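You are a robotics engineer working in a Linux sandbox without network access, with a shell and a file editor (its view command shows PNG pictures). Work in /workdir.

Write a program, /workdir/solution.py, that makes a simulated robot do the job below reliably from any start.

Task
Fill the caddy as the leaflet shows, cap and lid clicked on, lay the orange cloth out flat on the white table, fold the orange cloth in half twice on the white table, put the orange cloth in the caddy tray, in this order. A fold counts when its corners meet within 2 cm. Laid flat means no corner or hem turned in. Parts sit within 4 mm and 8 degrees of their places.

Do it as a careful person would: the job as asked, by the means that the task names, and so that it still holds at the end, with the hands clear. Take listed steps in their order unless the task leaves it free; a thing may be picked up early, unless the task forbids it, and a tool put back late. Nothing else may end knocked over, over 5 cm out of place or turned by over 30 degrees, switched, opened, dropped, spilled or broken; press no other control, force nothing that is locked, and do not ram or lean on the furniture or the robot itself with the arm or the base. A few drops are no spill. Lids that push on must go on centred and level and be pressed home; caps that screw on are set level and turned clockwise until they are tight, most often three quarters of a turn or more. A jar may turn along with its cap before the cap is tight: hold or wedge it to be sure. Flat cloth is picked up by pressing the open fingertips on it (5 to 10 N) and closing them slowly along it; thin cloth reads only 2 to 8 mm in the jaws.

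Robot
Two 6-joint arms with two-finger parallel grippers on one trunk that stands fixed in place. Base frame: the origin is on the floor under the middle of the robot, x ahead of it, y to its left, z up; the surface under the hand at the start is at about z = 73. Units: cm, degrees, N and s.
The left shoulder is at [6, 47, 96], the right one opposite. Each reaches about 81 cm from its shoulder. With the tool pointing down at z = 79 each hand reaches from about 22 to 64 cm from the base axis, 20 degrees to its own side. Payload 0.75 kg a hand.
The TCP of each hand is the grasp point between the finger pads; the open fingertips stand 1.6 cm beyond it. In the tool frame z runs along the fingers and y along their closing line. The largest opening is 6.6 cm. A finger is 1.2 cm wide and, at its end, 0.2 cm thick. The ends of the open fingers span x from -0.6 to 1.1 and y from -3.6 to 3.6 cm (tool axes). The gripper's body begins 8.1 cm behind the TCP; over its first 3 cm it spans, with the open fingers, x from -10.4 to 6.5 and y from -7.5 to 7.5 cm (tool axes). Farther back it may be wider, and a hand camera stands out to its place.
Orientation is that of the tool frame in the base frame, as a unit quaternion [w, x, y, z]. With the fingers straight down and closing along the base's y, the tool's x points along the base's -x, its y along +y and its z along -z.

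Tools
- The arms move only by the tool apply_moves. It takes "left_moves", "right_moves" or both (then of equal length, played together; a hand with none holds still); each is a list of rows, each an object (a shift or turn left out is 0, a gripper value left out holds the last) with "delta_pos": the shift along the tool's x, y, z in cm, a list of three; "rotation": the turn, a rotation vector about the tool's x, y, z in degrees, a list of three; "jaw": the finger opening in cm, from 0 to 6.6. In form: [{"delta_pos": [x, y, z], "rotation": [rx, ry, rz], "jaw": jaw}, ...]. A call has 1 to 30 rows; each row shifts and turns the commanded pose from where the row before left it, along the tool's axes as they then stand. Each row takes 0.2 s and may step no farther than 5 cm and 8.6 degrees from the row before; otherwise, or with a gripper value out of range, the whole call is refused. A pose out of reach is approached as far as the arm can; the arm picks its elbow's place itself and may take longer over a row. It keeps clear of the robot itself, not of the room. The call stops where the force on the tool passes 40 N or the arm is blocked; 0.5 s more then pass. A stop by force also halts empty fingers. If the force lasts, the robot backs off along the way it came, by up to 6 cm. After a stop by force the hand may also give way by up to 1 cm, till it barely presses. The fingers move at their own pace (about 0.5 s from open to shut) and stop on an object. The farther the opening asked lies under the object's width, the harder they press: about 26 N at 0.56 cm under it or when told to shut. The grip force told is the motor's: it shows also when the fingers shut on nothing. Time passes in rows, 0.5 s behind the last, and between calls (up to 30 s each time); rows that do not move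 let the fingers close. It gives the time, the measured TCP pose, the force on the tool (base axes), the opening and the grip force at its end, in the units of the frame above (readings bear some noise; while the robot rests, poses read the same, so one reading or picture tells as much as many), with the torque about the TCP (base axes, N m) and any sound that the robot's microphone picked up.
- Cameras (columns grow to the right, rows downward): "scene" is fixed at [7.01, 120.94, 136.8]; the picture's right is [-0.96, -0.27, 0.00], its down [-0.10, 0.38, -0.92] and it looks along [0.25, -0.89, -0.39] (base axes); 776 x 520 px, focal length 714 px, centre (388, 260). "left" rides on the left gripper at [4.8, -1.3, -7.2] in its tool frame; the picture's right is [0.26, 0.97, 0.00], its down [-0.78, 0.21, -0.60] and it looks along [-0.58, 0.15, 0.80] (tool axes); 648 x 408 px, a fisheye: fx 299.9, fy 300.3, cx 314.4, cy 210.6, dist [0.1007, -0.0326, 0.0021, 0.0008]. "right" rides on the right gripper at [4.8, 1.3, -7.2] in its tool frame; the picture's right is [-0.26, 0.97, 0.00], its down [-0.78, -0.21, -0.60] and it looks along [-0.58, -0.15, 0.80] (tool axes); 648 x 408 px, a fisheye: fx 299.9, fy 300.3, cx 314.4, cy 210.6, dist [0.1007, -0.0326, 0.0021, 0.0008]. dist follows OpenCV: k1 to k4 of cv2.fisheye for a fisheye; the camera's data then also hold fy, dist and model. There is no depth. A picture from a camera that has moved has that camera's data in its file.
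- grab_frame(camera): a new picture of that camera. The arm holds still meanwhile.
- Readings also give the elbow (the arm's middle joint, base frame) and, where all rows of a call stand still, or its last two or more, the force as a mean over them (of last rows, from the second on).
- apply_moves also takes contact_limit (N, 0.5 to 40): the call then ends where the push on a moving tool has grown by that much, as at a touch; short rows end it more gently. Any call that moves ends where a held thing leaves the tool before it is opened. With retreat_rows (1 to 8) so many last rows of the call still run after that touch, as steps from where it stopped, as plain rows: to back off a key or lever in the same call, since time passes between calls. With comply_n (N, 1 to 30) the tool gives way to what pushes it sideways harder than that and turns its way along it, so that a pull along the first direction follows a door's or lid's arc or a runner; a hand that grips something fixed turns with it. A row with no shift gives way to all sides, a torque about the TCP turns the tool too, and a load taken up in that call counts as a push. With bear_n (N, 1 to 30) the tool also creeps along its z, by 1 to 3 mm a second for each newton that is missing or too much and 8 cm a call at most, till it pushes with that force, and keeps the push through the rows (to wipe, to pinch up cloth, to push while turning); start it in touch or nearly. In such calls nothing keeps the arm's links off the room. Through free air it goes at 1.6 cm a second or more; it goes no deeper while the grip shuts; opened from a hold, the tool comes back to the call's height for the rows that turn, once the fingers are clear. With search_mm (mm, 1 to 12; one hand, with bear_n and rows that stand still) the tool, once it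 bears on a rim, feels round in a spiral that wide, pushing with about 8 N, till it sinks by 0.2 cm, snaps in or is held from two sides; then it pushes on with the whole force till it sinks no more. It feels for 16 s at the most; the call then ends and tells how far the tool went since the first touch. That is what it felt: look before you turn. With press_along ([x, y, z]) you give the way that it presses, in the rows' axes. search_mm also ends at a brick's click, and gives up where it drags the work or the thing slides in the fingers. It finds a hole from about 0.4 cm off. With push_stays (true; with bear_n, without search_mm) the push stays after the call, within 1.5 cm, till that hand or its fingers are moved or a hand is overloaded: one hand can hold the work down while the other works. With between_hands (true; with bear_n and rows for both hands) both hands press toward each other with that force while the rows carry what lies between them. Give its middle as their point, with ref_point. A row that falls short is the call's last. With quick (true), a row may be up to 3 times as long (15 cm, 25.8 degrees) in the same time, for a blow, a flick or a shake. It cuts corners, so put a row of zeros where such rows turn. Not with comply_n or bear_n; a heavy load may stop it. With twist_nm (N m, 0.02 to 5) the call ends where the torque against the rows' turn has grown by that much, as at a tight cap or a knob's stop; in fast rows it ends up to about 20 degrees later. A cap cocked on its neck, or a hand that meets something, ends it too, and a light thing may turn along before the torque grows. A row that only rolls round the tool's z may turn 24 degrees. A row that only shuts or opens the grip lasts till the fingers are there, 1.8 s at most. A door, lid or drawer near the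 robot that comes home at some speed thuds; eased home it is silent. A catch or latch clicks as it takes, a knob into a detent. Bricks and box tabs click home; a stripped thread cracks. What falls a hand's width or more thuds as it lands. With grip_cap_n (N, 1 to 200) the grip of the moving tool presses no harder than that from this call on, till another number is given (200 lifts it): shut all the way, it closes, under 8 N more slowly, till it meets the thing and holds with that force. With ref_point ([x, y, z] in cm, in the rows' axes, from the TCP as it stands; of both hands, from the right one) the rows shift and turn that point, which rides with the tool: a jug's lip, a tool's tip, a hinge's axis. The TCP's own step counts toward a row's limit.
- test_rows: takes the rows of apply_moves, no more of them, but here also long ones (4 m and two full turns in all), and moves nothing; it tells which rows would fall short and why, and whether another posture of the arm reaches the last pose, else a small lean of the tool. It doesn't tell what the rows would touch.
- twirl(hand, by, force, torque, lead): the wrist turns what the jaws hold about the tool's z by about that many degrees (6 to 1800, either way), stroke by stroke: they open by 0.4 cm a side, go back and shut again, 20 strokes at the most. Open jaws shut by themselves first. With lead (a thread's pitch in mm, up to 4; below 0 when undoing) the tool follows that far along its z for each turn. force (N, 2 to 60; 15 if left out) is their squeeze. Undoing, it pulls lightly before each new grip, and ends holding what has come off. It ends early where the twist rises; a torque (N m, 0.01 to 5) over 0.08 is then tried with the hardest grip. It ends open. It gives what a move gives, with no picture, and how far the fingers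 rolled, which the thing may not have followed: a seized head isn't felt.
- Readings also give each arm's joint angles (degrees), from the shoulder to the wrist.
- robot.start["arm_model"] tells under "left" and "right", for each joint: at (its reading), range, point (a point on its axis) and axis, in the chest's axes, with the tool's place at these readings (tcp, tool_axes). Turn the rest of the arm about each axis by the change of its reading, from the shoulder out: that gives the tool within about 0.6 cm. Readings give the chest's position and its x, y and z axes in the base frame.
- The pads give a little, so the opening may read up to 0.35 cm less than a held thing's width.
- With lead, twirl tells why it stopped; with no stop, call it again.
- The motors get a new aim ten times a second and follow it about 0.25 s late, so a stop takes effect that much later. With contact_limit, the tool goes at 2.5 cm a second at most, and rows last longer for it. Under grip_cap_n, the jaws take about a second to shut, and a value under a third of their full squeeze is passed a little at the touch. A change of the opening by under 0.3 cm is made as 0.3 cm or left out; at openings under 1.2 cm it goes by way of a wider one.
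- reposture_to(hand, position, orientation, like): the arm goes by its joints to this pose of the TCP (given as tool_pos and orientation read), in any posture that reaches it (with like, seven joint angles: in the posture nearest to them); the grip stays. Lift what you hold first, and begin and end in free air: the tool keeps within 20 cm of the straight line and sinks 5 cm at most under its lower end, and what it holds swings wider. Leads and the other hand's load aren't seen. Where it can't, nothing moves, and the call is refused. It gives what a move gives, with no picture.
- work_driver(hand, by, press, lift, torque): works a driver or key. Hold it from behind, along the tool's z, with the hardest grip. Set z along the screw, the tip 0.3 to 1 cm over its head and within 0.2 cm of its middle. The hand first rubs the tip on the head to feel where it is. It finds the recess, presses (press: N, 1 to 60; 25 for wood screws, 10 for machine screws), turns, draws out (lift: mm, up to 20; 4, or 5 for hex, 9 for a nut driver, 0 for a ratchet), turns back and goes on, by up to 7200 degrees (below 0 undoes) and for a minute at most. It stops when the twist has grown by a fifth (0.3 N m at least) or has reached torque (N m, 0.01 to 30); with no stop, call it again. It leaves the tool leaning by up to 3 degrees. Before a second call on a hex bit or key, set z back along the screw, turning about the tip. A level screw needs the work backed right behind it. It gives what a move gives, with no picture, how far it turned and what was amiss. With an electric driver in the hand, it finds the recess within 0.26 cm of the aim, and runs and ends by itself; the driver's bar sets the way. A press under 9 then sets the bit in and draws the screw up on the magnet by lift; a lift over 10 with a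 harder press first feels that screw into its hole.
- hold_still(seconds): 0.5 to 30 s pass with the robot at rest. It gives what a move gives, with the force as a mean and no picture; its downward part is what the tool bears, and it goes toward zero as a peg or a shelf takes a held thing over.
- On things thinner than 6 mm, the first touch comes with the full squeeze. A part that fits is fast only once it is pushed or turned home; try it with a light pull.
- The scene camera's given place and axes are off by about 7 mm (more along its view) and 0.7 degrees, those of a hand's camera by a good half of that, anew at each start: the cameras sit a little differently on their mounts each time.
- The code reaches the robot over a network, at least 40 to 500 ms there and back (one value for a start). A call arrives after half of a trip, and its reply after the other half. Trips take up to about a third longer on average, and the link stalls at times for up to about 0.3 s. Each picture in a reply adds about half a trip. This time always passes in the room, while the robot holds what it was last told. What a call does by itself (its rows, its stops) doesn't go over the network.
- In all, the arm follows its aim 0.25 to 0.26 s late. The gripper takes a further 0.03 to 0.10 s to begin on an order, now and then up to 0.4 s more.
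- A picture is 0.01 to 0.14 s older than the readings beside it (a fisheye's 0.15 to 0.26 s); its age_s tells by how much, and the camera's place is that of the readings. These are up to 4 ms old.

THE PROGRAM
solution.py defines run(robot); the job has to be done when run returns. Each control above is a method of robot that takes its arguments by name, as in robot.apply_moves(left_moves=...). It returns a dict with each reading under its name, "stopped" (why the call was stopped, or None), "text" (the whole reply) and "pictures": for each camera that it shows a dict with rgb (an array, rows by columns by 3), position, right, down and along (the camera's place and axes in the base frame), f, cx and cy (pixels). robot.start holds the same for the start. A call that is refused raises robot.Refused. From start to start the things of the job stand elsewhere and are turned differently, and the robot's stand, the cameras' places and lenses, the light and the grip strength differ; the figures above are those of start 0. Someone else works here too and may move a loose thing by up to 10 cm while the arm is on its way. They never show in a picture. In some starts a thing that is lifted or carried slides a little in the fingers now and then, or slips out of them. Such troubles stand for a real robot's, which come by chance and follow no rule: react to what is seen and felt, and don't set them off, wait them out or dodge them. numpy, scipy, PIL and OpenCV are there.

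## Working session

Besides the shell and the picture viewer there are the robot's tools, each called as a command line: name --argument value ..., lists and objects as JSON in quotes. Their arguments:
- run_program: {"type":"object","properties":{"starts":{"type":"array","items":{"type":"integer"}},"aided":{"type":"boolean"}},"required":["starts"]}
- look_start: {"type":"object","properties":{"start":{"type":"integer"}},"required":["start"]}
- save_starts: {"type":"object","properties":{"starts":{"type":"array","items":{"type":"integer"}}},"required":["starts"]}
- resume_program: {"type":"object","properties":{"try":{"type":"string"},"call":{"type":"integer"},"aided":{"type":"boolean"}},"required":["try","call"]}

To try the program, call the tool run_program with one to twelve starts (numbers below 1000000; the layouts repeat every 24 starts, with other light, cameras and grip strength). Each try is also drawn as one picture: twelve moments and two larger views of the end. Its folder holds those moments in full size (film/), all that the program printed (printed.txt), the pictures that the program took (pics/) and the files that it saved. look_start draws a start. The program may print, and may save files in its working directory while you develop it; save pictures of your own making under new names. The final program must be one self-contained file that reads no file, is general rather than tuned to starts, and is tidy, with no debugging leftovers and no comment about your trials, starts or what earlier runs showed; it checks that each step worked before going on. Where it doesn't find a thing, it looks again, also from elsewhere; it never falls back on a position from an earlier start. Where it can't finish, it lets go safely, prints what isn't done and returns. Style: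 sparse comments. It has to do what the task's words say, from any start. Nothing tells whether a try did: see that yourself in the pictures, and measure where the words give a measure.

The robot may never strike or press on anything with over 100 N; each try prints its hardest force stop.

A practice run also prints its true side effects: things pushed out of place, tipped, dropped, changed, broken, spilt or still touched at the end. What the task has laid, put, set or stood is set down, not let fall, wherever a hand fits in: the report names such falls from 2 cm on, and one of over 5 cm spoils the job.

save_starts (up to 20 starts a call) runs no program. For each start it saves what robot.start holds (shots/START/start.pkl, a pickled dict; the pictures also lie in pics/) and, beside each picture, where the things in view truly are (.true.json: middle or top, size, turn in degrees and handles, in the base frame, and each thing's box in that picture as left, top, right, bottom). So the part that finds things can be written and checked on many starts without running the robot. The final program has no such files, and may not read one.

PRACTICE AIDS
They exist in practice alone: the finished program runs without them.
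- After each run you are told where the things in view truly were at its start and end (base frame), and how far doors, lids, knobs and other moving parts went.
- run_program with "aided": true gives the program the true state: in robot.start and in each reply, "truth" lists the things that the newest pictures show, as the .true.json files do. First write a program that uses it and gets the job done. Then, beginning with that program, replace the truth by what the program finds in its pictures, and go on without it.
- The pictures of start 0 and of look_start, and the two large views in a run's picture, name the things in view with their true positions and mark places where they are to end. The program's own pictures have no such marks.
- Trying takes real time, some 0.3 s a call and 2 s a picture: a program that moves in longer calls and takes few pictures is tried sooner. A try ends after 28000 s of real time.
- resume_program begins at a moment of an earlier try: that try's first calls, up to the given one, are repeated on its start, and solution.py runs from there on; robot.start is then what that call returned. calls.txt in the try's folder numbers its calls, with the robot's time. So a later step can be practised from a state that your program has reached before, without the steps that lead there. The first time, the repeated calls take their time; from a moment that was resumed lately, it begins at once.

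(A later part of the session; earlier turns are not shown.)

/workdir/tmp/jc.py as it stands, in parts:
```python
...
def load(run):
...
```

```bash
cd /workdir && for s in 3 4 5; do echo "=== $s"; sed -n '/FILLED/,$p' runs/033_start$s/notes.txt | cut -c1-210; done
```

```text
=== 3
    Filling(c).fill(); note(robot.n, 'FILLED', robot.last['time'])
                                               ~~~~~~~~~~^^^^^^^^
KeyError: 'time'

ROOM 29.7 -20.91 37.59
128 SURVEY 1 area 0.21 open 0.22 [ 46.6  -1.1  73.1  49.5  -5.8  73.1  62.3 -12.   73.1  53.9   0.9  73.1] [ 5.5  7.6  8.  14.2 15.4 19.1] 
134   Pinch l 0 corner [45.8 -1.3] off [ 0.4 -0.9  0.2] yaw -73 skew 0 pitch 26 op 4.0 GAP 0.88
139   Pinch r 0 corner [ 62.2 -12. ] off [1.1 0.8 0.8] yaw 29 skew 0 pitch 20 op 4.0 GAP 0.17
148    taut 25.01 L [ 36.5  18.4 101.5] 0.87 R [ 36.2  -7.2 101.1] 0.17 | 
150    hang L [25.8 17.7 85.5] 0.87 R [25.7 -6.7 85.3] 0.17 | [25.4 21.4 82.8] [26.1  9.1 66.1] [ 25.1 -12.1  82.2] [28.1  0.5 75.3]
151    laid L [55.2 17.2 73. ] 0.85 R [56.2 -6.4 73.9] 0.19 | 
155 SURVEY 2 area 0.64 open 0.62 [ 54.6  21.4  73.1  36.2   6.4  73.1  53.2 -14.1  73.1  48.6  -0.8  73.1] [14.1 14.3 23.  23.7 26.6 35.5] 
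162   Hem l 0 corner [36.1  6.2] off [ 0.9 -0.6 -0.1] yaw -52 skew 0 pitch 0 op 3.5 depth 2.33 inset 1.98 level -0.21 GAP 0.19
168   Hem r 0 corner [ 52.8 -15. ] off [1.  0.3 2.9] yaw 128 skew 0 pitch 0 op 4.55 depth 4.21 inset 3.3 level 2.76 GAP 0.0
171    no plan right inf L [38.6  5.1 73. ] 0.19 | 
176 SURVEY 3 area 0.65 open 0.63 [ 54.1  21.7  73.1  36.5   6.8  73.1  52.  -13.8  73.1  48.5  -0.6  73.1] [13.7 14.1 23.  23.1 25.8 35.6] 
183   Hem l 0 corner [36.1  6.3] off [ 0.3 -0.1 -0.1] yaw -55 skew 0 pitch 0 op 3.8 depth 3.08 inset 0.64 level -0.23 GAP 0.19
189   Hem r 0 corner [ 51.7 -14.1] off [0.5 0.1 2.6] yaw 125 skew 0 pitch 0 op 5.2 depth 3.64 inset 3.06 level 2.57 GAP 0.0
197   Hem r 1 corner [ 52.1 -14.6] off [0.2 0.3 2.6] yaw 145 skew 20 pitch 0 op 5.9 depth 4.46 inset 4.98 level 2.56 GAP 0.0
200    no plan right inf L [38.   6.3 72.9] 0.19 | 
205 SURVEY 4 area 0.68 open 0.66 [ 54.1  22.3  73.1  35.9   6.8  73.7  51.9 -13.9  73.1  48.5  -0.6  73.1] [13.7 14.6 23.6 23.9 26.2 36.3] 
212   Hem l 0 corner [53.8 22.1] off [ 0.8 -0.5 -0.1] yaw -142 skew 0 pitch 0 op 3.25 depth 2.44 inset 1.85 level -0.24 GAP 0.15
217   Pinch r 0 corner [35.2  7.2] off [-0.1  0.2  0.8] yaw -67 skew -15 pitch -28 op 4.0 GAP 0.19
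220    taut 20.1 L [ 35.9  15.9 102. ] 0.14 R [ 36.3  -4.8 101.2] 0.19 | 
222    hang L [25.8 15.2 86. ] 0.14 R [25.9 -4.1 85.5] 0.19 | [25.9 18.3 86.6] [24.8 -5.5 83. ] [24.3 -5.8 64.5] [27.7 11.1 60.5]
223    laid L [55.3 15.2 73.1] 0.14 R [56.1 -4.1 74. ] 0.19 | 
228 SURVEY 5 area 0.78 open 0.76 [58.  15.1 73.1 53.1 -7.8 74.2 37.4 -8.3 73.5 32.6  6.8 73.5] [15.7 15.8 23.4 25.2 26.7 31.2] 
235   Hem l 0 corner [57.9 15. ] off [ 0.8 -0.5 -0. ] yaw -162 skew 0 pitch -6 op 3.4 depth 2.28 inset 1.7 level -0.19 GAP 0.17
241   Hem r 0 corner [34.5  9.5] off [0.5 0.9 0.9] yaw 18 skew 0 pitch 18 op 3.3 depth 3.34 inset 2.5 level 0.82 GAP 0.0
249   Hem r 1 corner [33.4 10.9] off [0.4 1.9 1. ] yaw 18 skew 0 pitch 24 op 4.25 depth 3.66 inset 3.34 level 0.91 GAP 0.0
255 STOP right hand out of reach, approached as far as the arm can: row 2 (row 2: joint 2 at its end (1 is at the shoulder); shor
257 STOP right hand out of reach, approached as far as the arm can: row 2 (row 2: joint 2 at its end (1 is at the shoulder); shor
258 STOP right hand out of reach, approached as far as the arm can: row 2 (row 2: joint 2 at its end (1 is at the shoulder); shor
259 STOP right hand out of reach, approached as far as the arm can: row 2 (row 2: joint 2 at its end (1 is at the shoulder); shor
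259   Hem r 2 corner [33.8 12.3] off [0.3 1.2 1.1] yaw 28 skew 10 pitch 34 op 3.95 depth 2.72 inset 4.37 level 1.0 GAP 1.12
269    taut 36.78 L [ 36.5  24.2 101.4] 0.17 R [ 36.3 -12.1 100.5] 1.10 | 
271    hang L [25.8 24.2 85.3] 0.17 R [ 25.3 -12.8  85.2] 1.10 | [25.6 25.7 85. ] [22.4 22.6 61.8] [28.4 26.4 51.2] [17.2 20.1 65.7]
272 STOP stopped in row 12 (right hand): the force on the tool passed its limit at 40 N (the readin
272    laid L [50.9 23.7 73.1] 0.17 R [ 49.2 -12.4  73.4] 1.29 | 
279 SURVEY 6 area 0.29 open 0.30 [52.8 25.  74.4 28.6 21.  73.6 24.8 24.1 63.8 31.6 24.  74.3] [ 4.3 11.  12.5 21.2 24.5 30. ] 
  SHAKE
286   Pinch l 0 corner [52.4 25.3] off [ 0.5  0.1 -0. ] yaw -88 skew 0 pitch 0 op 4.0 GAP 0.31
291 SURVEY 7 area 0.27 open 0.27 [45.1 22.2 73.8 48.4  5.3 73.5 46.8 -0.7 74.4 49.9  4.1 74. ] [ 2.   5.7  6.3 17.2 18.7 23. ] 
297   Pinch l 0 corner [46.9 22.6] off [ 0.8 -0.5  0. ] yaw 19 skew 0 pitch 0 op 4.0 GAP 0.31
302   Pinch r 0 corner [48.2 -0.7] off [-0.2  1.3  0.8] yaw 54 skew 0 pitch 16 op 4.0 GAP 0.19
306    taut 18.33 L [ 35.9  14.7 102. ] 0.31 R [ 35.7  -4.2 101.5] 0.19 | 
308    hang L [25.5 14.1 86.1] 0.31 R [25.3 -3.3 85.7] 0.19 | [25.8 16.  85.4] [27.4  2.9 78.7] [25.2 -5.6 85.3] [28.4  2.5 76. ]
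309    laid L [55.4 14.2 73.9] 0.31 R [55.3 -3.1 73.9] 0.19 | 
313 SURVEY 8 area 0.21 open 0.22 [55.5 16.5 73.8 50.5  2.6 74.1 55.1 -6.3 74.  46.7  2.7 73.3] [ 3.9 10.  12.3 14.8 16.4 22.8] 
319   Pinch l 0 corner [54.7 16.5] off [ 1. -0. -0.] yaw -38 skew 0 pitch 2 op 4.0 GAP 0.15
324   Pinch r 0 corner [54.1 -6.9] off [-0.3  1.5  0.9] yaw 9 skew 15 pitch 26 op 4.0 GAP 0.9
333    taut 27.95 L [ 35.9  19.7 101.8] 0.15 R [ 35.7  -8.9 101.2] 0.31 | 
335    hang L [25.6 19.  85.8] 0.15 R [25.4 -8.3 85.6] 0.31 | [20.7 20.  86.1] [33.9  2.5 78.5] [ 24.5 -10.5  85.3] [28.2  9.7 71.8]
336    laid L [55.3 19.2 73.3] 0.15 R [55.3 -7.6 73.9] 0.27 | 
340 SURVEY 9 area 0.35 open 0.34 [ 50.   18.4  74.9  55.3  -2.8  73.   54.7 -12.8  74.1  44.1   8.8  73.2] [10.1 11.4 16.1 21.9 24.1 31.6] 
346 STOP stopped in row 7 (left hand): the held thing left the tool; the commanded pose is now the 
347   Pinch l 0 corner [58.1 17.9] off [ 1.6 -0.7  0.1] yaw -3 skew 0 pitch 2 op 4.0 GAP 0.19
352   Pinch r 0 corner [ 55.2 -12.1] off [0.  2.3 0.8] yaw 4 skew 15 pitch 16 op 4.0 GAP 0.36
356    taut 24.17 L [ 36.2  18.  101.9] 0.19 R [ 35.6  -6.7 101.1] 0.32 | 
358    hang L [25.8 17.2 85.8] 0.19 R [25.4 -6.1 85.3] 0.32 | [21.9 20.4 87.7] [31.2  5.3 76.2] [24.1 -7.8 84.8] [27.1 12.9 71.4]
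359    laid L [55.8 17.3 73.4] 0.19 R [55.7 -5.3 74. ] 0.31 | 
363 SURVEY 10 area 0.36 open 0.35 [ 50.9  19.3  75.8  54.   -0.7  73.1  54.5 -10.4  74.2  43.8  10.4  73.3] [ 9.8 11.7 15.1 20.4 23.4 30. ] 
Traceback (most recent call last):
  File "solution.py", line 1990, in run
    w.finish()
    ~~~~~~~~^^
  File "solution.py", line 1524, in finish
    hems, targets = self.lay_flat(self.first_fold)
                    ~~~~~~~~~~~~~^^^^^^^^^^^^^^^^^
  File "solution.py", line 1412, in lay_flat
    sheet = self.survey()
  File "solution.py", line 1960, in survey
    if self.k > self.LIMIT and S.area > 0.3 * 729: raise Enough()
                                                   ^^^^^^^^^^^^^^
<run_path>.Enough

=== 4
    Filling(c).fill(); note(robot.n, 'FILLED', robot.last['time'])
                                               ~~~~~~~~~~^^^^^^^^
KeyError: 'time'

ROOM 25.7 -9.27 45.0
128 SURVEY 1 area 0.27 open 0.26 [38.5 13.6 73.6 43.1  8.2 73.1 56.1  2.9 73.1 51.9 17.5 74.5] [ 7.1 12.9 14.  14.  15.3 20.6] 
134   Pinch l 0 corner [43.6 16.6] off [ 0.5 -0.6  0.7] yaw 60 skew 0 pitch 0 op 4.0 GAP 0.2
139   Pinch r 0 corner [52.7  1.4] off [0.3 1.  1.5] yaw 55 skew -75 pitch 34 op 4.0 GAP 0.18
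149    taut 27.82 L [ 32.2  27.9 102.4] 0.20 R [ 31.8  -0.5 102.1] 0.28 | 
151    hang L [21.8 26.3 86.2] 0.20 R [21.5 -0.7 85.4] 0.18 | [20.  26.6 84.9] [22.6 14.2 65.9] [23.8 -6.2 82. ] [23.8 12.9 73.1]
152    laid L [52.7 25.9 73.7] 0.20 R [53.   0.4 74.5] 0.18 | 
157 SURVEY 2 area 0.68 open 0.64 [ 51.5  25.8  73.5  33.7  11.4  73.1  49.5 -10.1  73.4  43.6  10.   73.1] [10.  17.7 21.  22.9 26.7 36. ] 
164   Hem l 0 corner [34.2 12.2] off [ 0.2 -0.5  0.4] yaw -56 skew 0 pitch 0 op 3.3 depth 2.49 inset 1.98 level 0.33 GAP 0.2
170   Hem r 0 corner [ 49.5 -10.1] off [ 0.8 -0.3  1.4] yaw 169 skew 45 pitch -4 op 4.3 depth 2.41 inset 2.21 level 1.43 GAP 0.56
177    taut 37.21 L [ 32.7  36.1 102.6] 0.20 R [ 32.6  -0.8 100.6] 0.92 | 
179    hang L [21.8 36.  86. ] 0.20 R [22.  -1.3 85.7] 0.38 | [22.2 37.4 63.8] [21.8 36.6 86.6] [22.6 38.2 64.6] [26.4 32.  73.1]
180    laid L [48.3 35.9 73.5] 0.20 R [46.8  0.7 75.8] 0.48 | 
184 SURVEY 3 area 0.35 open 0.34 [25.3 35.4 73.2 48.  36.5 74.6 25.2 37.7 73.1 34.3 32.2 73.3] [ 2.3  9.6 10.6 14.4 22.8 22.9] 
  SHAKE
191   Pinch l 0 corner [28.9 43.6] off [-0.1 -0.5  0.4] yaw -28 skew 0 pitch 0 op 4.0 GAP 0.18
200 SURVEY 4 area 0.26 open 0.23 [36.8 25.  74.6 47.8 25.4 73.1 37.4 20.1 73.3 39.8 23.4 73.4] [ 3.6  4.1  5.1  8.3 11.1 11.7] 
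  SHAKE
207   Pinch l 0 corner [38.  20.2] off [ 0.1 -0.3  0.5] yaw 14 skew 0 pitch 0 op 4.0 GAP 0.0
214   Pinch l 1 corner [37.5 21.3] off [ 0.2 -0.5  0.5] yaw 14 skew 0 pitch 0 op 4.5 GAP 0.24
223 SURVEY 5 area 0.28 open 0.23 [49.  12.  74.9 46.4  7.5 75.9 37.6 27.8 73.1 41.5 16.4 73.1] [ 5.3  8.9 10.5 12.  19.6 22.3] 
229   Pinch l 0 corner [38.2 30.7] off [-0.1 -0.2  0.5] yaw 50 skew 0 pitch 0 op 4.0 GAP 0.32
234   Pinch r 0 corner [45.  3.] off [-0.4  0.9  1.7] yaw 47 skew 0 pitch 20 op 4.0 GAP 0.12
240    taut 28.94 L [ 32.3  29.  102.8] 0.32 R [ 32.3  -0.5 101.3] 0.16 | 
242    hang L [21.6 27.5 86.4] 0.30 R [21.6 -0.7 85.8] 0.12 | [21.4 -2.6 76.6] [23.1  8.6 74.6] [21.4 27.1 85. ] [21.  19.9 69.4]
243    laid L [51.6 27.5 74. ] 0.30 R [50.7  2.1 76. ] 0.16 | 
251 SURVEY 6 area 0.66 open 0.55 [48.1 -4.  73.7 44.9  8.4 74.7 50.9 28.9 73.1 34.6 16.5 73.2] [12.8 13.2 20.5 21.4 24.6 33. ] 
257   Pinch l 0 corner [36.6 11.2] off [ 0.3 -0.6  1.1] yaw 33 skew 0 pitch 0 op 4.0 GAP 0.16
260 STOP stopped in row 7 (right hand): the force on the tool passed its limit at 40 N (the reading
263   Hem r 0 corner [50.3 -5.1] off [0.1 0.9 5. ] yaw 93 skew -30 pitch 20 op 2.65 depth 2.87 inset 1.82 level 4.74 GAP 0.0
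266    no plan right inf L [39.3 10.3 74.1] 0.16 | 
274 SURVEY 7 area 0.64 open 0.54 [48.1 -3.  73.7 44.4  9.3 74.6 51.  29.1 73.1 34.9 16.3 73.2] [11.9 12.9 20.6 20.9 23.4 32.2] 
281 STOP stopped in row 7 (left hand): the held thing left the tool; the commanded pose is now the 
282   Hem l 0 corner [35.8 17.6] off [ 0.4 -1.4  0.4] yaw -61 skew 0 pitch 0 op 4.2 depth 2.53 inset 2.59 level 0.37 GAP 0.24
288   Hem r 0 corner [47.8 -4.9] off [0.1 1.1 1.7] yaw 109 skew -10 pitch 14 op 4.25 depth 3.12 inset 2.63 level 1.7 GAP 0.12
289 STOP stopped in row 4 (right hand): the held thing left the tool; the commanded pose is now the
289    taut 18.04 L [36.4 15.5 84.2] 0.16 R [45.  -2.4 84. ] 0.00 | 
298 SURVEY 8 area 0.34 open 0.29 [32.6 24.9 75.1 41.8  7.6 74.5 31.2 21.8 73.1 50.1 20.4 73.9] [ 3.9 15.3 17.8 18.1 19.  19.6] 
304   Pinch l 0 corner [51.1 20.4] off [-0.6  0.3  0.5] yaw -90 skew 0 pitch 0 op 4.0 GAP 0.84
309   Pinch r 0 corner [32.1 13.1] off [-0.1  0.4  1.4] yaw 54 skew 15 pitch 30 op 4.0 GAP 0.14
320    taut 36.1 L [ 32.7  34.9 102.7] 0.20 R [ 32.8  -1.3 101.7] 0.08 | 
322    hang L [21.9 35.  86.2] 0.20 R [21.9 -0.8 85.3] 0.08 | [15.7 30.5 69. ] [31.6 31.4 73.1] [24.5 36.  64.7] [23.1 36.1 85.3]
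323    laid L [48.6 34.3 74.1] 0.22 R [48.2  0.9 74.5] 0.00 | 
327 SURVEY 9 area 0.3 open 0.26 [31.7 38.3 76.5 41.5 31.8 73.1 27.3 32.3 73.9 49.2 35.8 73.4] [ 7.9  8.7 12.2 14.2 17.9 22.2] 
  SHAKE
334   Pinch l 0 corner [31. 30.] off [-0.8  0.3  0.5] yaw -94 skew -15 pitch 0 op 4.0 GAP 0.44
343 SURVEY 10 area 0.28 open 0.26 [32.9 33.7 73.3 42.4 15.6 74.2 45.2 14.5 75.4 39.8 29.4 73. ] [ 3.2  8.1 14.1 16.  20.5 22.9] 
349   Pinch l 0 corner [32.1 34.2] off [-0.8  0.1  0.4] yaw -109 skew -30 pitch 0 op 4.0 GAP 0.0
356   Pinch l 1 corner [31.2 35.6] off [-0.6  0.4  0.4] yaw -124 skew -45 pitch 0 op 4.5 GAP 0.2
357    no plan right inf L [34.8 34.  73.4] 0.20 | 
365 SURVEY 11 area 0.28 open 0.26 [31.6 34.4 73.1 42.3 16.7 74.1 45.3 15.7 74.7 39.3 30.  73.1] [ 3.2  8.9 13.7 15.6 20.7 23.2] 
  SHAKE
373   Hem l 0 corner [41.7 13.4] off [-0.1  0.2  0.5] yaw -88 skew 0 pitch 0 op 4.55 depth 1.21 inset 1.34 level 0.51 GAP 0.22
382 SURVEY 12 area 0.35 open 0.31 [41.4  5.9 74.4 40.  11.4 77.8 38.4 33.6 73.1 39.4 17.4 73.6] [ 6.6  7.3 11.7 16.2 22.7 27.9] 
Traceback (most recent call last):
  File "solution.py", line 1990, in run
    w.finish()
    ~~~~~~~~^^
  File "solution.py", line 1524, in finish
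    hems, targets = self.lay_flat(self.first_fold)
                    ~~~~~~~~~~~~~^^^^^^^^^^^^^^^^^
  File "solution.py", line 1412, in lay_flat
    sheet = self.survey()
  File "solution.py", line 1960, in survey
    if self.k > self.LIMIT and S.area > 0.3 * 729: raise Enough()
                                                   ^^^^^^^^^^^^^^
<run_path>.Enough

=== 5
    Filling(c).fill(); note(robot.n, 'FILLED', robot.last['time'])
                                               ~~~~~~~~~~^^^^^^^^
KeyError: 'time'

ROOM 24.95 -10.7 45.0
125 SURVEY 1 area 0.3 open 0.30 [44.3  9.6 73.2 45.3  2.9 73.1 56.2 -6.5 73.1 57.3  7.2 74.5] [ 6.8 12.8 13.3 13.8 14.4 20. ] 
131   Pinch l 0 corner [60.5 10.4] off [ 0.8 -0.7  0.6] yaw -81 skew 0 pitch 30 op 4.0 GAP 0.0
138   Pinch l 1 corner [61.2 10.2] off [ 0.9 -0.5  0.6] yaw -81 skew 0 pitch 30 op 4.5 GAP 0.33
143   Pinch r 0 corner [52.8 -8.1] off [0.8 0.7 0.8] yaw 11 skew 0 pitch 18 op 4.0 GAP 0.22
150    taut 22.31 L [ 31.2  21.  101.8] 0.33 R [ 31.1  -1.9 102.2] 0.33 | 
152    hang L [20.8 19.6 85.6] 0.26 R [20.9 -2.  85.7] 0.30 | [17.3 22.  69.7] [22.4  4.6 62.2] [22.1 -7.1 80.6] [24.7 15.3 80.3]
153    laid L [52.2 19.1 73.2] 0.22 R [52.9 -1.6 74. ] 0.22 | 
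158 SURVEY 2 area 0.83 open 0.78 [38.3 25.5 73.1 29.6  0.1 73.2 53.  -8.8 73.7 45.9 12.5 73.4] [15.1 20.5 22.5 25.  26.8 37.3] sides [25.1 26.7 16.3 26.8] diag [36.6 30.1] stray 3.0
165   Hem l 0 corner [38.4 25.2] off [ 0.6 -0.5  0.1] yaw -110 skew 0 pitch 0 op 3.3 depth 2.71 inset 2.01 level -0.04 GAP 0.18
171   Hem r 0 corner [29.3  0.2] off [0.9 0.9 1.3] yaw 70 skew 0 pitch 0 op 3.25 depth 3.11 inset 2.77 level 1.21 GAP 0.0
179   Hem r 1 corner [28.6  1.6] off [0.5 0.6 2. ] yaw 70 skew 0 pitch 0 op 4.05 depth 4.08 inset 2.77 level 1.87 GAP 0.0
187   Hem r 2 corner [28.4  1.9] off [1.  0.8 3. ] yaw 70 skew 0 pitch 0 op 4.8 depth 4.85 inset 4.31 level 2.82 GAP 0.0
193 SURVEY 3 area 0.86 open 0.81 [38.3 26.6 73.3 28.6  2.1 73.2 53.1 -8.4 73.6 45.9 13.9 73.3] [14.8 20.9 23.4 26.4 26.7 38. ] sides [26.7 26.8 29.2 15.5] diag [31.5 37.4] stray 2.9
200   Hem l 0 corner [28.6  1.8] off [ 0.4 -0.5  0.1] yaw -22 skew 0 pitch 0 op 3.35 depth 2.83 inset 1.69 level -0.04 GAP 0.18
203 STOP right hand out of reach, approached as far as the arm can: row 4 (row 4: the arm would meet the other arm; short by 0.6 
204 STOP right hand out of reach, approached as far as the arm can: row 1 (row 1: the arm would meet the robot's body; short by 0
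206 STOP right hand out of reach, approached as far as the arm can: row 1 (row 1: the arm would meet the robot's body; short by 0
207 STOP right hand out of reach, approached as far as the arm can: row 1 (row 1: the arm would meet the robot's body; short by 0
208 STOP right hand out of reach, approached as far as the arm can: row 1 (row 1: the arm would meet the robot's body; short by 0
208   Hem r 0 corner [52.5 -7.9] off [0.5 0.8 0.9] yaw -22 skew 0 pitch 32 op 3.1 depth 2.34 inset 0.06 level 0.76 GAP 1.81
211    no plan right inf L [31.   1.4 73.1] 0.18 | 
213 STOP left hand out of reach, approached as far as the arm can: row 6 (row 6: the arm would meet the other arm; short by 0.6 c
214 STOP left hand out of reach, approached as far as the arm can: row 1 (row 1: the arm would meet the other arm; short by 3.5 c
218 SURVEY 4 area 0.86 open 0.82 [37.2 25.9 73.2 28.7  1.3 73.3 53.3 -8.3 73.2 45.7 13.8 73.3] [14.8 21.1 23.4 26.  26.4 37.8] sides [26.5 29.  16.2 26. ] diag [37.5 31.1] stray 3.0
225   Hem l 0 corner [37.3 25.6] off [ 0.8 -1.2  0.1] yaw -111 skew 0 pitch 0 op 3.3 depth 2.95 inset 2.28 level -0.01 GAP 0.18
231   Hem r 0 corner [27.6  1.4] off [-0.4  1.1  2.9] yaw 69 skew 0 pitch 0 op 3.5 depth 2.54 inset 3.06 level 2.83 GAP 0.0
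236 STOP stopped in row 8 (right hand): the force on the tool passed its limit at 40 N (the reading
239   Hem r 1 corner [27.8  3.7] off [2.5 2.9 2.2] yaw 69 skew 0 pitch 0 op 3.45 depth 4.67 inset 4.3 level 2.41 GAP 0.0
247   Hem r 2 corner [27.7  5.8] off [0.7 0.8 2. ] yaw 69 skew 0 pitch 8 op 5.35 depth 5.46 inset 4.73 level 1.83 GAP 0.0
253 SURVEY 5 area 0.85 open 0.81 [39.3 28.1 73.1 27.8  5.2 73.2 51.8 -6.7 73.9 45.9 15.9 73.3] [13.9 21.  23.4 25.6 26.8 37. ] sides [27.1 28.9 14.8 26.2] diag [36.5 31.4] stray 2.8
260   Hem l 0 corner [41.  27.8] off [2.4 0.9 0.2] yaw -119 skew 0 pitch 0 op 3.2 depth 2.96 inset 0.05 level 0.14 GAP 0.7
263 STOP stopped in row 8 (right hand): the force on the tool passed its limit at 40 N (the reading
266   Hem r 0 corner [27.4  5.6] off [0.8 1.1 0.8] yaw 61 skew 0 pitch 2 op 3.45 depth 2.85 inset 2.35 level 0.62 GAP 0.3
271 STOP stopped in row 1 (right hand): the held thing left the tool; the commanded pose is now the
271    taut 30.4 L [ 33.   29.7 103.4] 0.15 R [ 31.6  -2.5 102. ] 0.00 | 
279 SURVEY 6 area 0.28 open 0.27 [43.2 29.1 74.2 25.1 21.9 73.5 33.3 23.2 73.1 35.4 28.  73.2] [ 5.2  7.9  8.3 11.6 12.  19.5] 
  SHAKE
286   Pinch l 0 corner [25.3 31.7] off [-1.1  0.6  0.3] yaw 20 skew -30 pitch -6 op 4.0 GAP 0.3
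291 SURVEY 7 area 0.2 open 0.25 [52.7 18.1 74.6 41.3 25.1 73.1 44.3 24.5 73.6 47.7 26.3 73.8] [ 3.1  3.9  6.5  9.6 10.6 13.5] 
  SHAKE
298   Pinch l 0 corner [36.4 33.2] off [-1.2 -0.1  0.4] yaw 26 skew 0 pitch 0 op 4.0 GAP 0.33
303 SURVEY 8 area 0.25 open 0.27 [47.   9.8 74.9 38.5 21.5 73.1 46.7 25.9 74.6 44.2 21.1 73.5] [ 5.5  5.7  9.4 11.7 14.6 16.1] 
  SHAKE
310   Pinch l 0 corner [47.9  9. ] off [-0.9 -0.1  0.1] yaw 7 skew 0 pitch 0 op 4.0 GAP 0.0
317   Pinch l 1 corner [47.6  8.8] off [-0.5  0.1  0.1] yaw 7 skew 0 pitch 0 op 4.5 GAP 0.22
322 SURVEY 9 area 0.3 open 0.30 [41.7 23.9 73.5 43.  14.4 73.4 36.4  9.2 73.1 42.8 21.4 73.1] [ 2.8  7.   8.4  9.6 13.8 15.6] 
328   Pinch l 0 corner [34.2 30.4] off [-0.9  0.2  0.3] yaw -33 skew -30 pitch 0 op 4.0 GAP 0.52
333   Pinch r 0 corner [37.3  5.9] off [-0.6  0.1  1. ] yaw 25 skew 0 pitch 24 op 4.0 GAP 0.37
338    taut 22.5 L [ 31.7  21.4 102.6] 0.18 R [ 31.1  -1.7 102.2] 0.30 | 
340    hang L [21.4 19.8 86.5] 0.15 R [20.8 -1.8 85.8] 0.30 | [27.  16.5 81.8] [23.7  9.7 71.7] [20.4 -1.9 85.2] [19.1 15.8 71.9]
341    laid L [52.6 19.8 73.9] 0.15 R [52.5 -1.2 73.9] 0.30 | 
345 SURVEY 10 area 0.46 open 0.44 [60.1 21.1 74.3 38.   8.7 73.1 52.2 -1.6 73.1 37.2 14.2 73.4] [ 5.6 17.5 21.8 23.9 24.1 25.4] 
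Traceback (most recent call last):
  File "solution.py", line 1990, in run
    w.finish()
    ~~~~~~~~^^
  File "solution.py", line 1524, in finish
    hems, targets = self.lay_flat(self.first_fold)
                    ~~~~~~~~~~~~~^^^^^^^^^^^^^^^^^
  File "solution.py", line 1412, in lay_flat
    sheet = self.survey()
  File "solution.py", line 1960, in survey
    if self.k > self.LIMIT and S.area > 0.3 * 729: raise Enough()
                                                   ^^^^^^^^^^^^^^
<run_path>.Enough
```

```bash
cd /workdir && cat > tmp/tr2.py <<'EOF'
import sys,pickle,numpy as np
f=open('runs/'+sys.argv[1]+'/log.pkl','rb'); lo,hi=map(int,sys.argv[2:4]); side=sys.argv[4] if len(sys.argv)>4 else 'right'
while True:
    try: n,name,kw,r,t=pickle.load(f)
    except EOFError: break
    if lo<=n<=hi and name!='grab_frame':
        print(n,name[:5],{k[:6]:(len(v) if 'moves' in k else v) for k,v in kw.items() if k!='press_along'},r.get(side+'_tool_pos'),r.get(side+'_finger_gap'),r.get(side+'_force'),r.get(side+'_joint angles'),r.get('time'))
        if len(sys.argv)>5: print(r['text'][:int(sys.argv[5])])
EOF
python3 tmp/tr2.py 033_start3 163 168 right; python3 tmp/tr2.py 033_start3 166 166 right 900;  python3 tmp/tr2.py 033_start5 166 187 right; python3 tmp/tr2.py 033_start3 158 162 left;
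```

```text
164 apply {'right_': 2} [51.46, -11.12, 77.4] 4.45 [1.5, -1.6, 7.7] [38.7, 56.5, 0.0, 53.5, -1.5, 65.9, -89.4] 276.6
165 apply {'right_': 6} [52.06, -10.4, 77.15] 4.45 [-6.8, -11.9, 25.4] [38.6, 57.3, 0.0, 52.5, -0.4, 64.0, -89.4] 278.5
166 apply {'right_': 4, 'bear_n': 14} [51.84, -10.56, 77.13] 4.45 [0.3, -4.3, 17.4] [38.6, 57.3, 0.0, 52.6, -0.3, 64.7, -89.1] 280.0
168 apply {'right_': 12, 'bear_n': 14} [51.63, -10.79, 77.14] 0.0 [3.1, -1.1, 15.1] [38.6, 56.9, 0.0, 53.4, -0.7, 64.8, -88.6] 284.4
166 apply {'right_': 4, 'bear_n': 14} [51.84, -10.56, 77.13] 4.45 [0.3, -4.3, 17.4] [38.6, 57.3, 0.0, 52.6, -0.3, 64.7, -89.1] 280.0
time: 280.0
left_tool_pos: [38.35, 4.27, 74.67]
left_orientation: [0.045, 0.452, 0.891, 0.022]
left_force: [1.1, 0.0, 17.5]
left_mean force: [0.5, -0.26, 18.6]
left_ft_torque: [1.37, 1.22, 0.36]
left_finger_gap: 0.19
left_grasp_force: 31.8
left_joint angles: [54.6, 50.6, 0.0, 71.5, -5.7, 54.6, 3.9]
left_elbow: [21.6, 24.99, 110.5]
right_tool_pos: [51.84, -10.56, 77.13]
right_orientation: [-0.042, 0.897, -0.439, 0.022]
right_force: [0.3, -4.3, 17.4]
right_mean force: [-1.01, -5.79, 20.84]
right_ft_torque: [1.65, 1.33, 0.51]
right_finger_gap: 4.45
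right_grasp_force: 0.0
right_joint angles: [38.6, 57.3, 0.0, 52.6, -0.3, 64.7, -89.1]
right_elbow: [28.18, -29.32, 107.21]
right joints allow a turn about the tool's z of: [260.0, -80.0]
chest position: [-0.06, -0.02, 96.0]
chest axes: [[1.0, 0.0, 0.0005], [0.0, 1.0, 0.0002], [-0.0005, -0.0002, 1.0]]
167 apply {'right_': 2} [31.25, 2.48, 76.91] 3.26 [-0.7, -1.1, 1.7] [63.9, 53.1, 0.0, 61.3, -3.0, 63.7, 0.3] 287.7
168 apply {'right_': 5} [31.56, 3.15, 75.88] 3.26 [-4.6, -12.5, 13.8] [63.9, 54.2, 0.0, 61.2, -2.9, 60.7, 0.0] 289.4
169 apply {'right_': 4, 'bear_n': 14} [31.49, 3.1, 75.66] 3.26 [-5.6, -11.6, 13.5] [63.9, 54.5, 0.0, 61.2, -2.8, 60.6, -0.1] 291.0
171 apply {'right_': 10, 'bear_n': 14} [31.5, 3.12, 75.64] 0.0 [-4.2, -11.3, 13.2] [63.9, 54.5, 0.0, 61.1, -2.8, 60.6, -0.1] 294.4
172 apply {'right_': 1} [31.06, 2.51, 75.59] 2.0 [0.3, 0.9, 0.6] [64.0, 54.5, 0.0, 61.1, -2.8, 62.7, -0.1] 295.5
173 apply {'right_': 4} [30.56, 1.82, 78.99] 4.51 [1.3, 1.7, -1.8] [63.6, 51.0, 0.0, 61.1, -0.9, 68.5, -1.0] 297.0
175 apply {'right_': 2} [31.5, 3.61, 76.98] 4.11 [-6.3, -15.0, 7.4] [63.5, 56.0, 0.0, 55.3, -0.6, 67.3, -1.1] 299.0
176 apply {'right_': 5} [31.5, 4.36, 76.31] 4.11 [-8.1, -21.2, 19.4] [63.5, 57.3, 0.0, 54.1, 0.3, 66.0, -0.9] 300.7
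177 apply {'right_': 4, 'bear_n': 15} [31.42, 4.3, 76.3] 4.11 [-5.2, -13.1, 15.4] [63.5, 57.4, 0.0, 53.9, 0.4, 66.3, -1.0] 302.2
179 apply {'right_': 12, 'bear_n': 15} [31.41, 4.3, 76.3] 0.0 [-3.6, -10.8, 15.6] [63.5, 57.5, 0.0, 53.7, 0.4, 66.6, -0.9] 306.1
180 apply {'right_': 1} [31.01, 3.74, 76.27] 2.0 [1.7, 3.2, 3.6] [63.6, 57.4, 0.0, 53.9, 0.4, 68.3, -0.8] 307.6
181 apply {'right_': 3} [31.11, 3.32, 79.15] 4.51 [1.9, 3.3, -2.4] [63.7, 54.3, 0.0, 54.2, -0.6, 71.6, -0.8] 308.9
183 apply {'right_': 2} [31.85, 4.86, 77.71] 4.81 [-7.2, -16.8, 10.4] [65.1, 57.9, 0.0, 50.0, -5.0, 69.8, 2.1] 310.4
184 apply {'right_': 7} [32.06, 5.97, 77.22] 4.81 [-7.0, -22.6, 25.3] [65.1, 59.8, 0.0, 47.3, -4.2, 68.8, 2.4] 312.5
185 apply {'right_': 4, 'bear_n': 16} [32.0, 5.93, 77.26] 4.81 [1.2, -1.7, 18.5] [65.1, 59.7, 0.0, 47.3, -4.1, 69.0, 2.5] 314.0
187 apply {'right_': 13, 'bear_n': 16} [31.82, 5.78, 77.34] 0.0 [0.9, -3.6, 17.6] [65.2, 59.5, 0.0, 47.7, -4.0, 69.4, 2.8] 318.1
158 apply {'left_m': 2} [37.39, 4.04, 77.17] 3.45 [1.3, -0.3, 0.9] [55.6, 47.4, 0.0, 72.4, -5.5, 57.4, 2.6] 268.1
159 apply {'left_m': 5} [37.45, 4.0, 74.66] 3.45 [-1.2, -0.2, 3.3] [55.6, 50.0, 0.0, 72.6, -5.9, 54.2, 3.0] 269.8
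160 apply {'left_m': 4, 'bear_n': 14} [37.51, 3.95, 74.63] 3.45 [-6.7, 8.8, 19.4] [55.6, 50.1, 0.0, 72.6, -6.0, 54.0, 3.0] 271.2
162 apply {'left_m': 10, 'bear_n': 14} [38.22, 3.89, 74.69] 0.19 [-2.8, 5.2, 15.8] [55.0, 50.5, 0.0, 71.6, -6.1, 53.9, 3.1] 275.2
```

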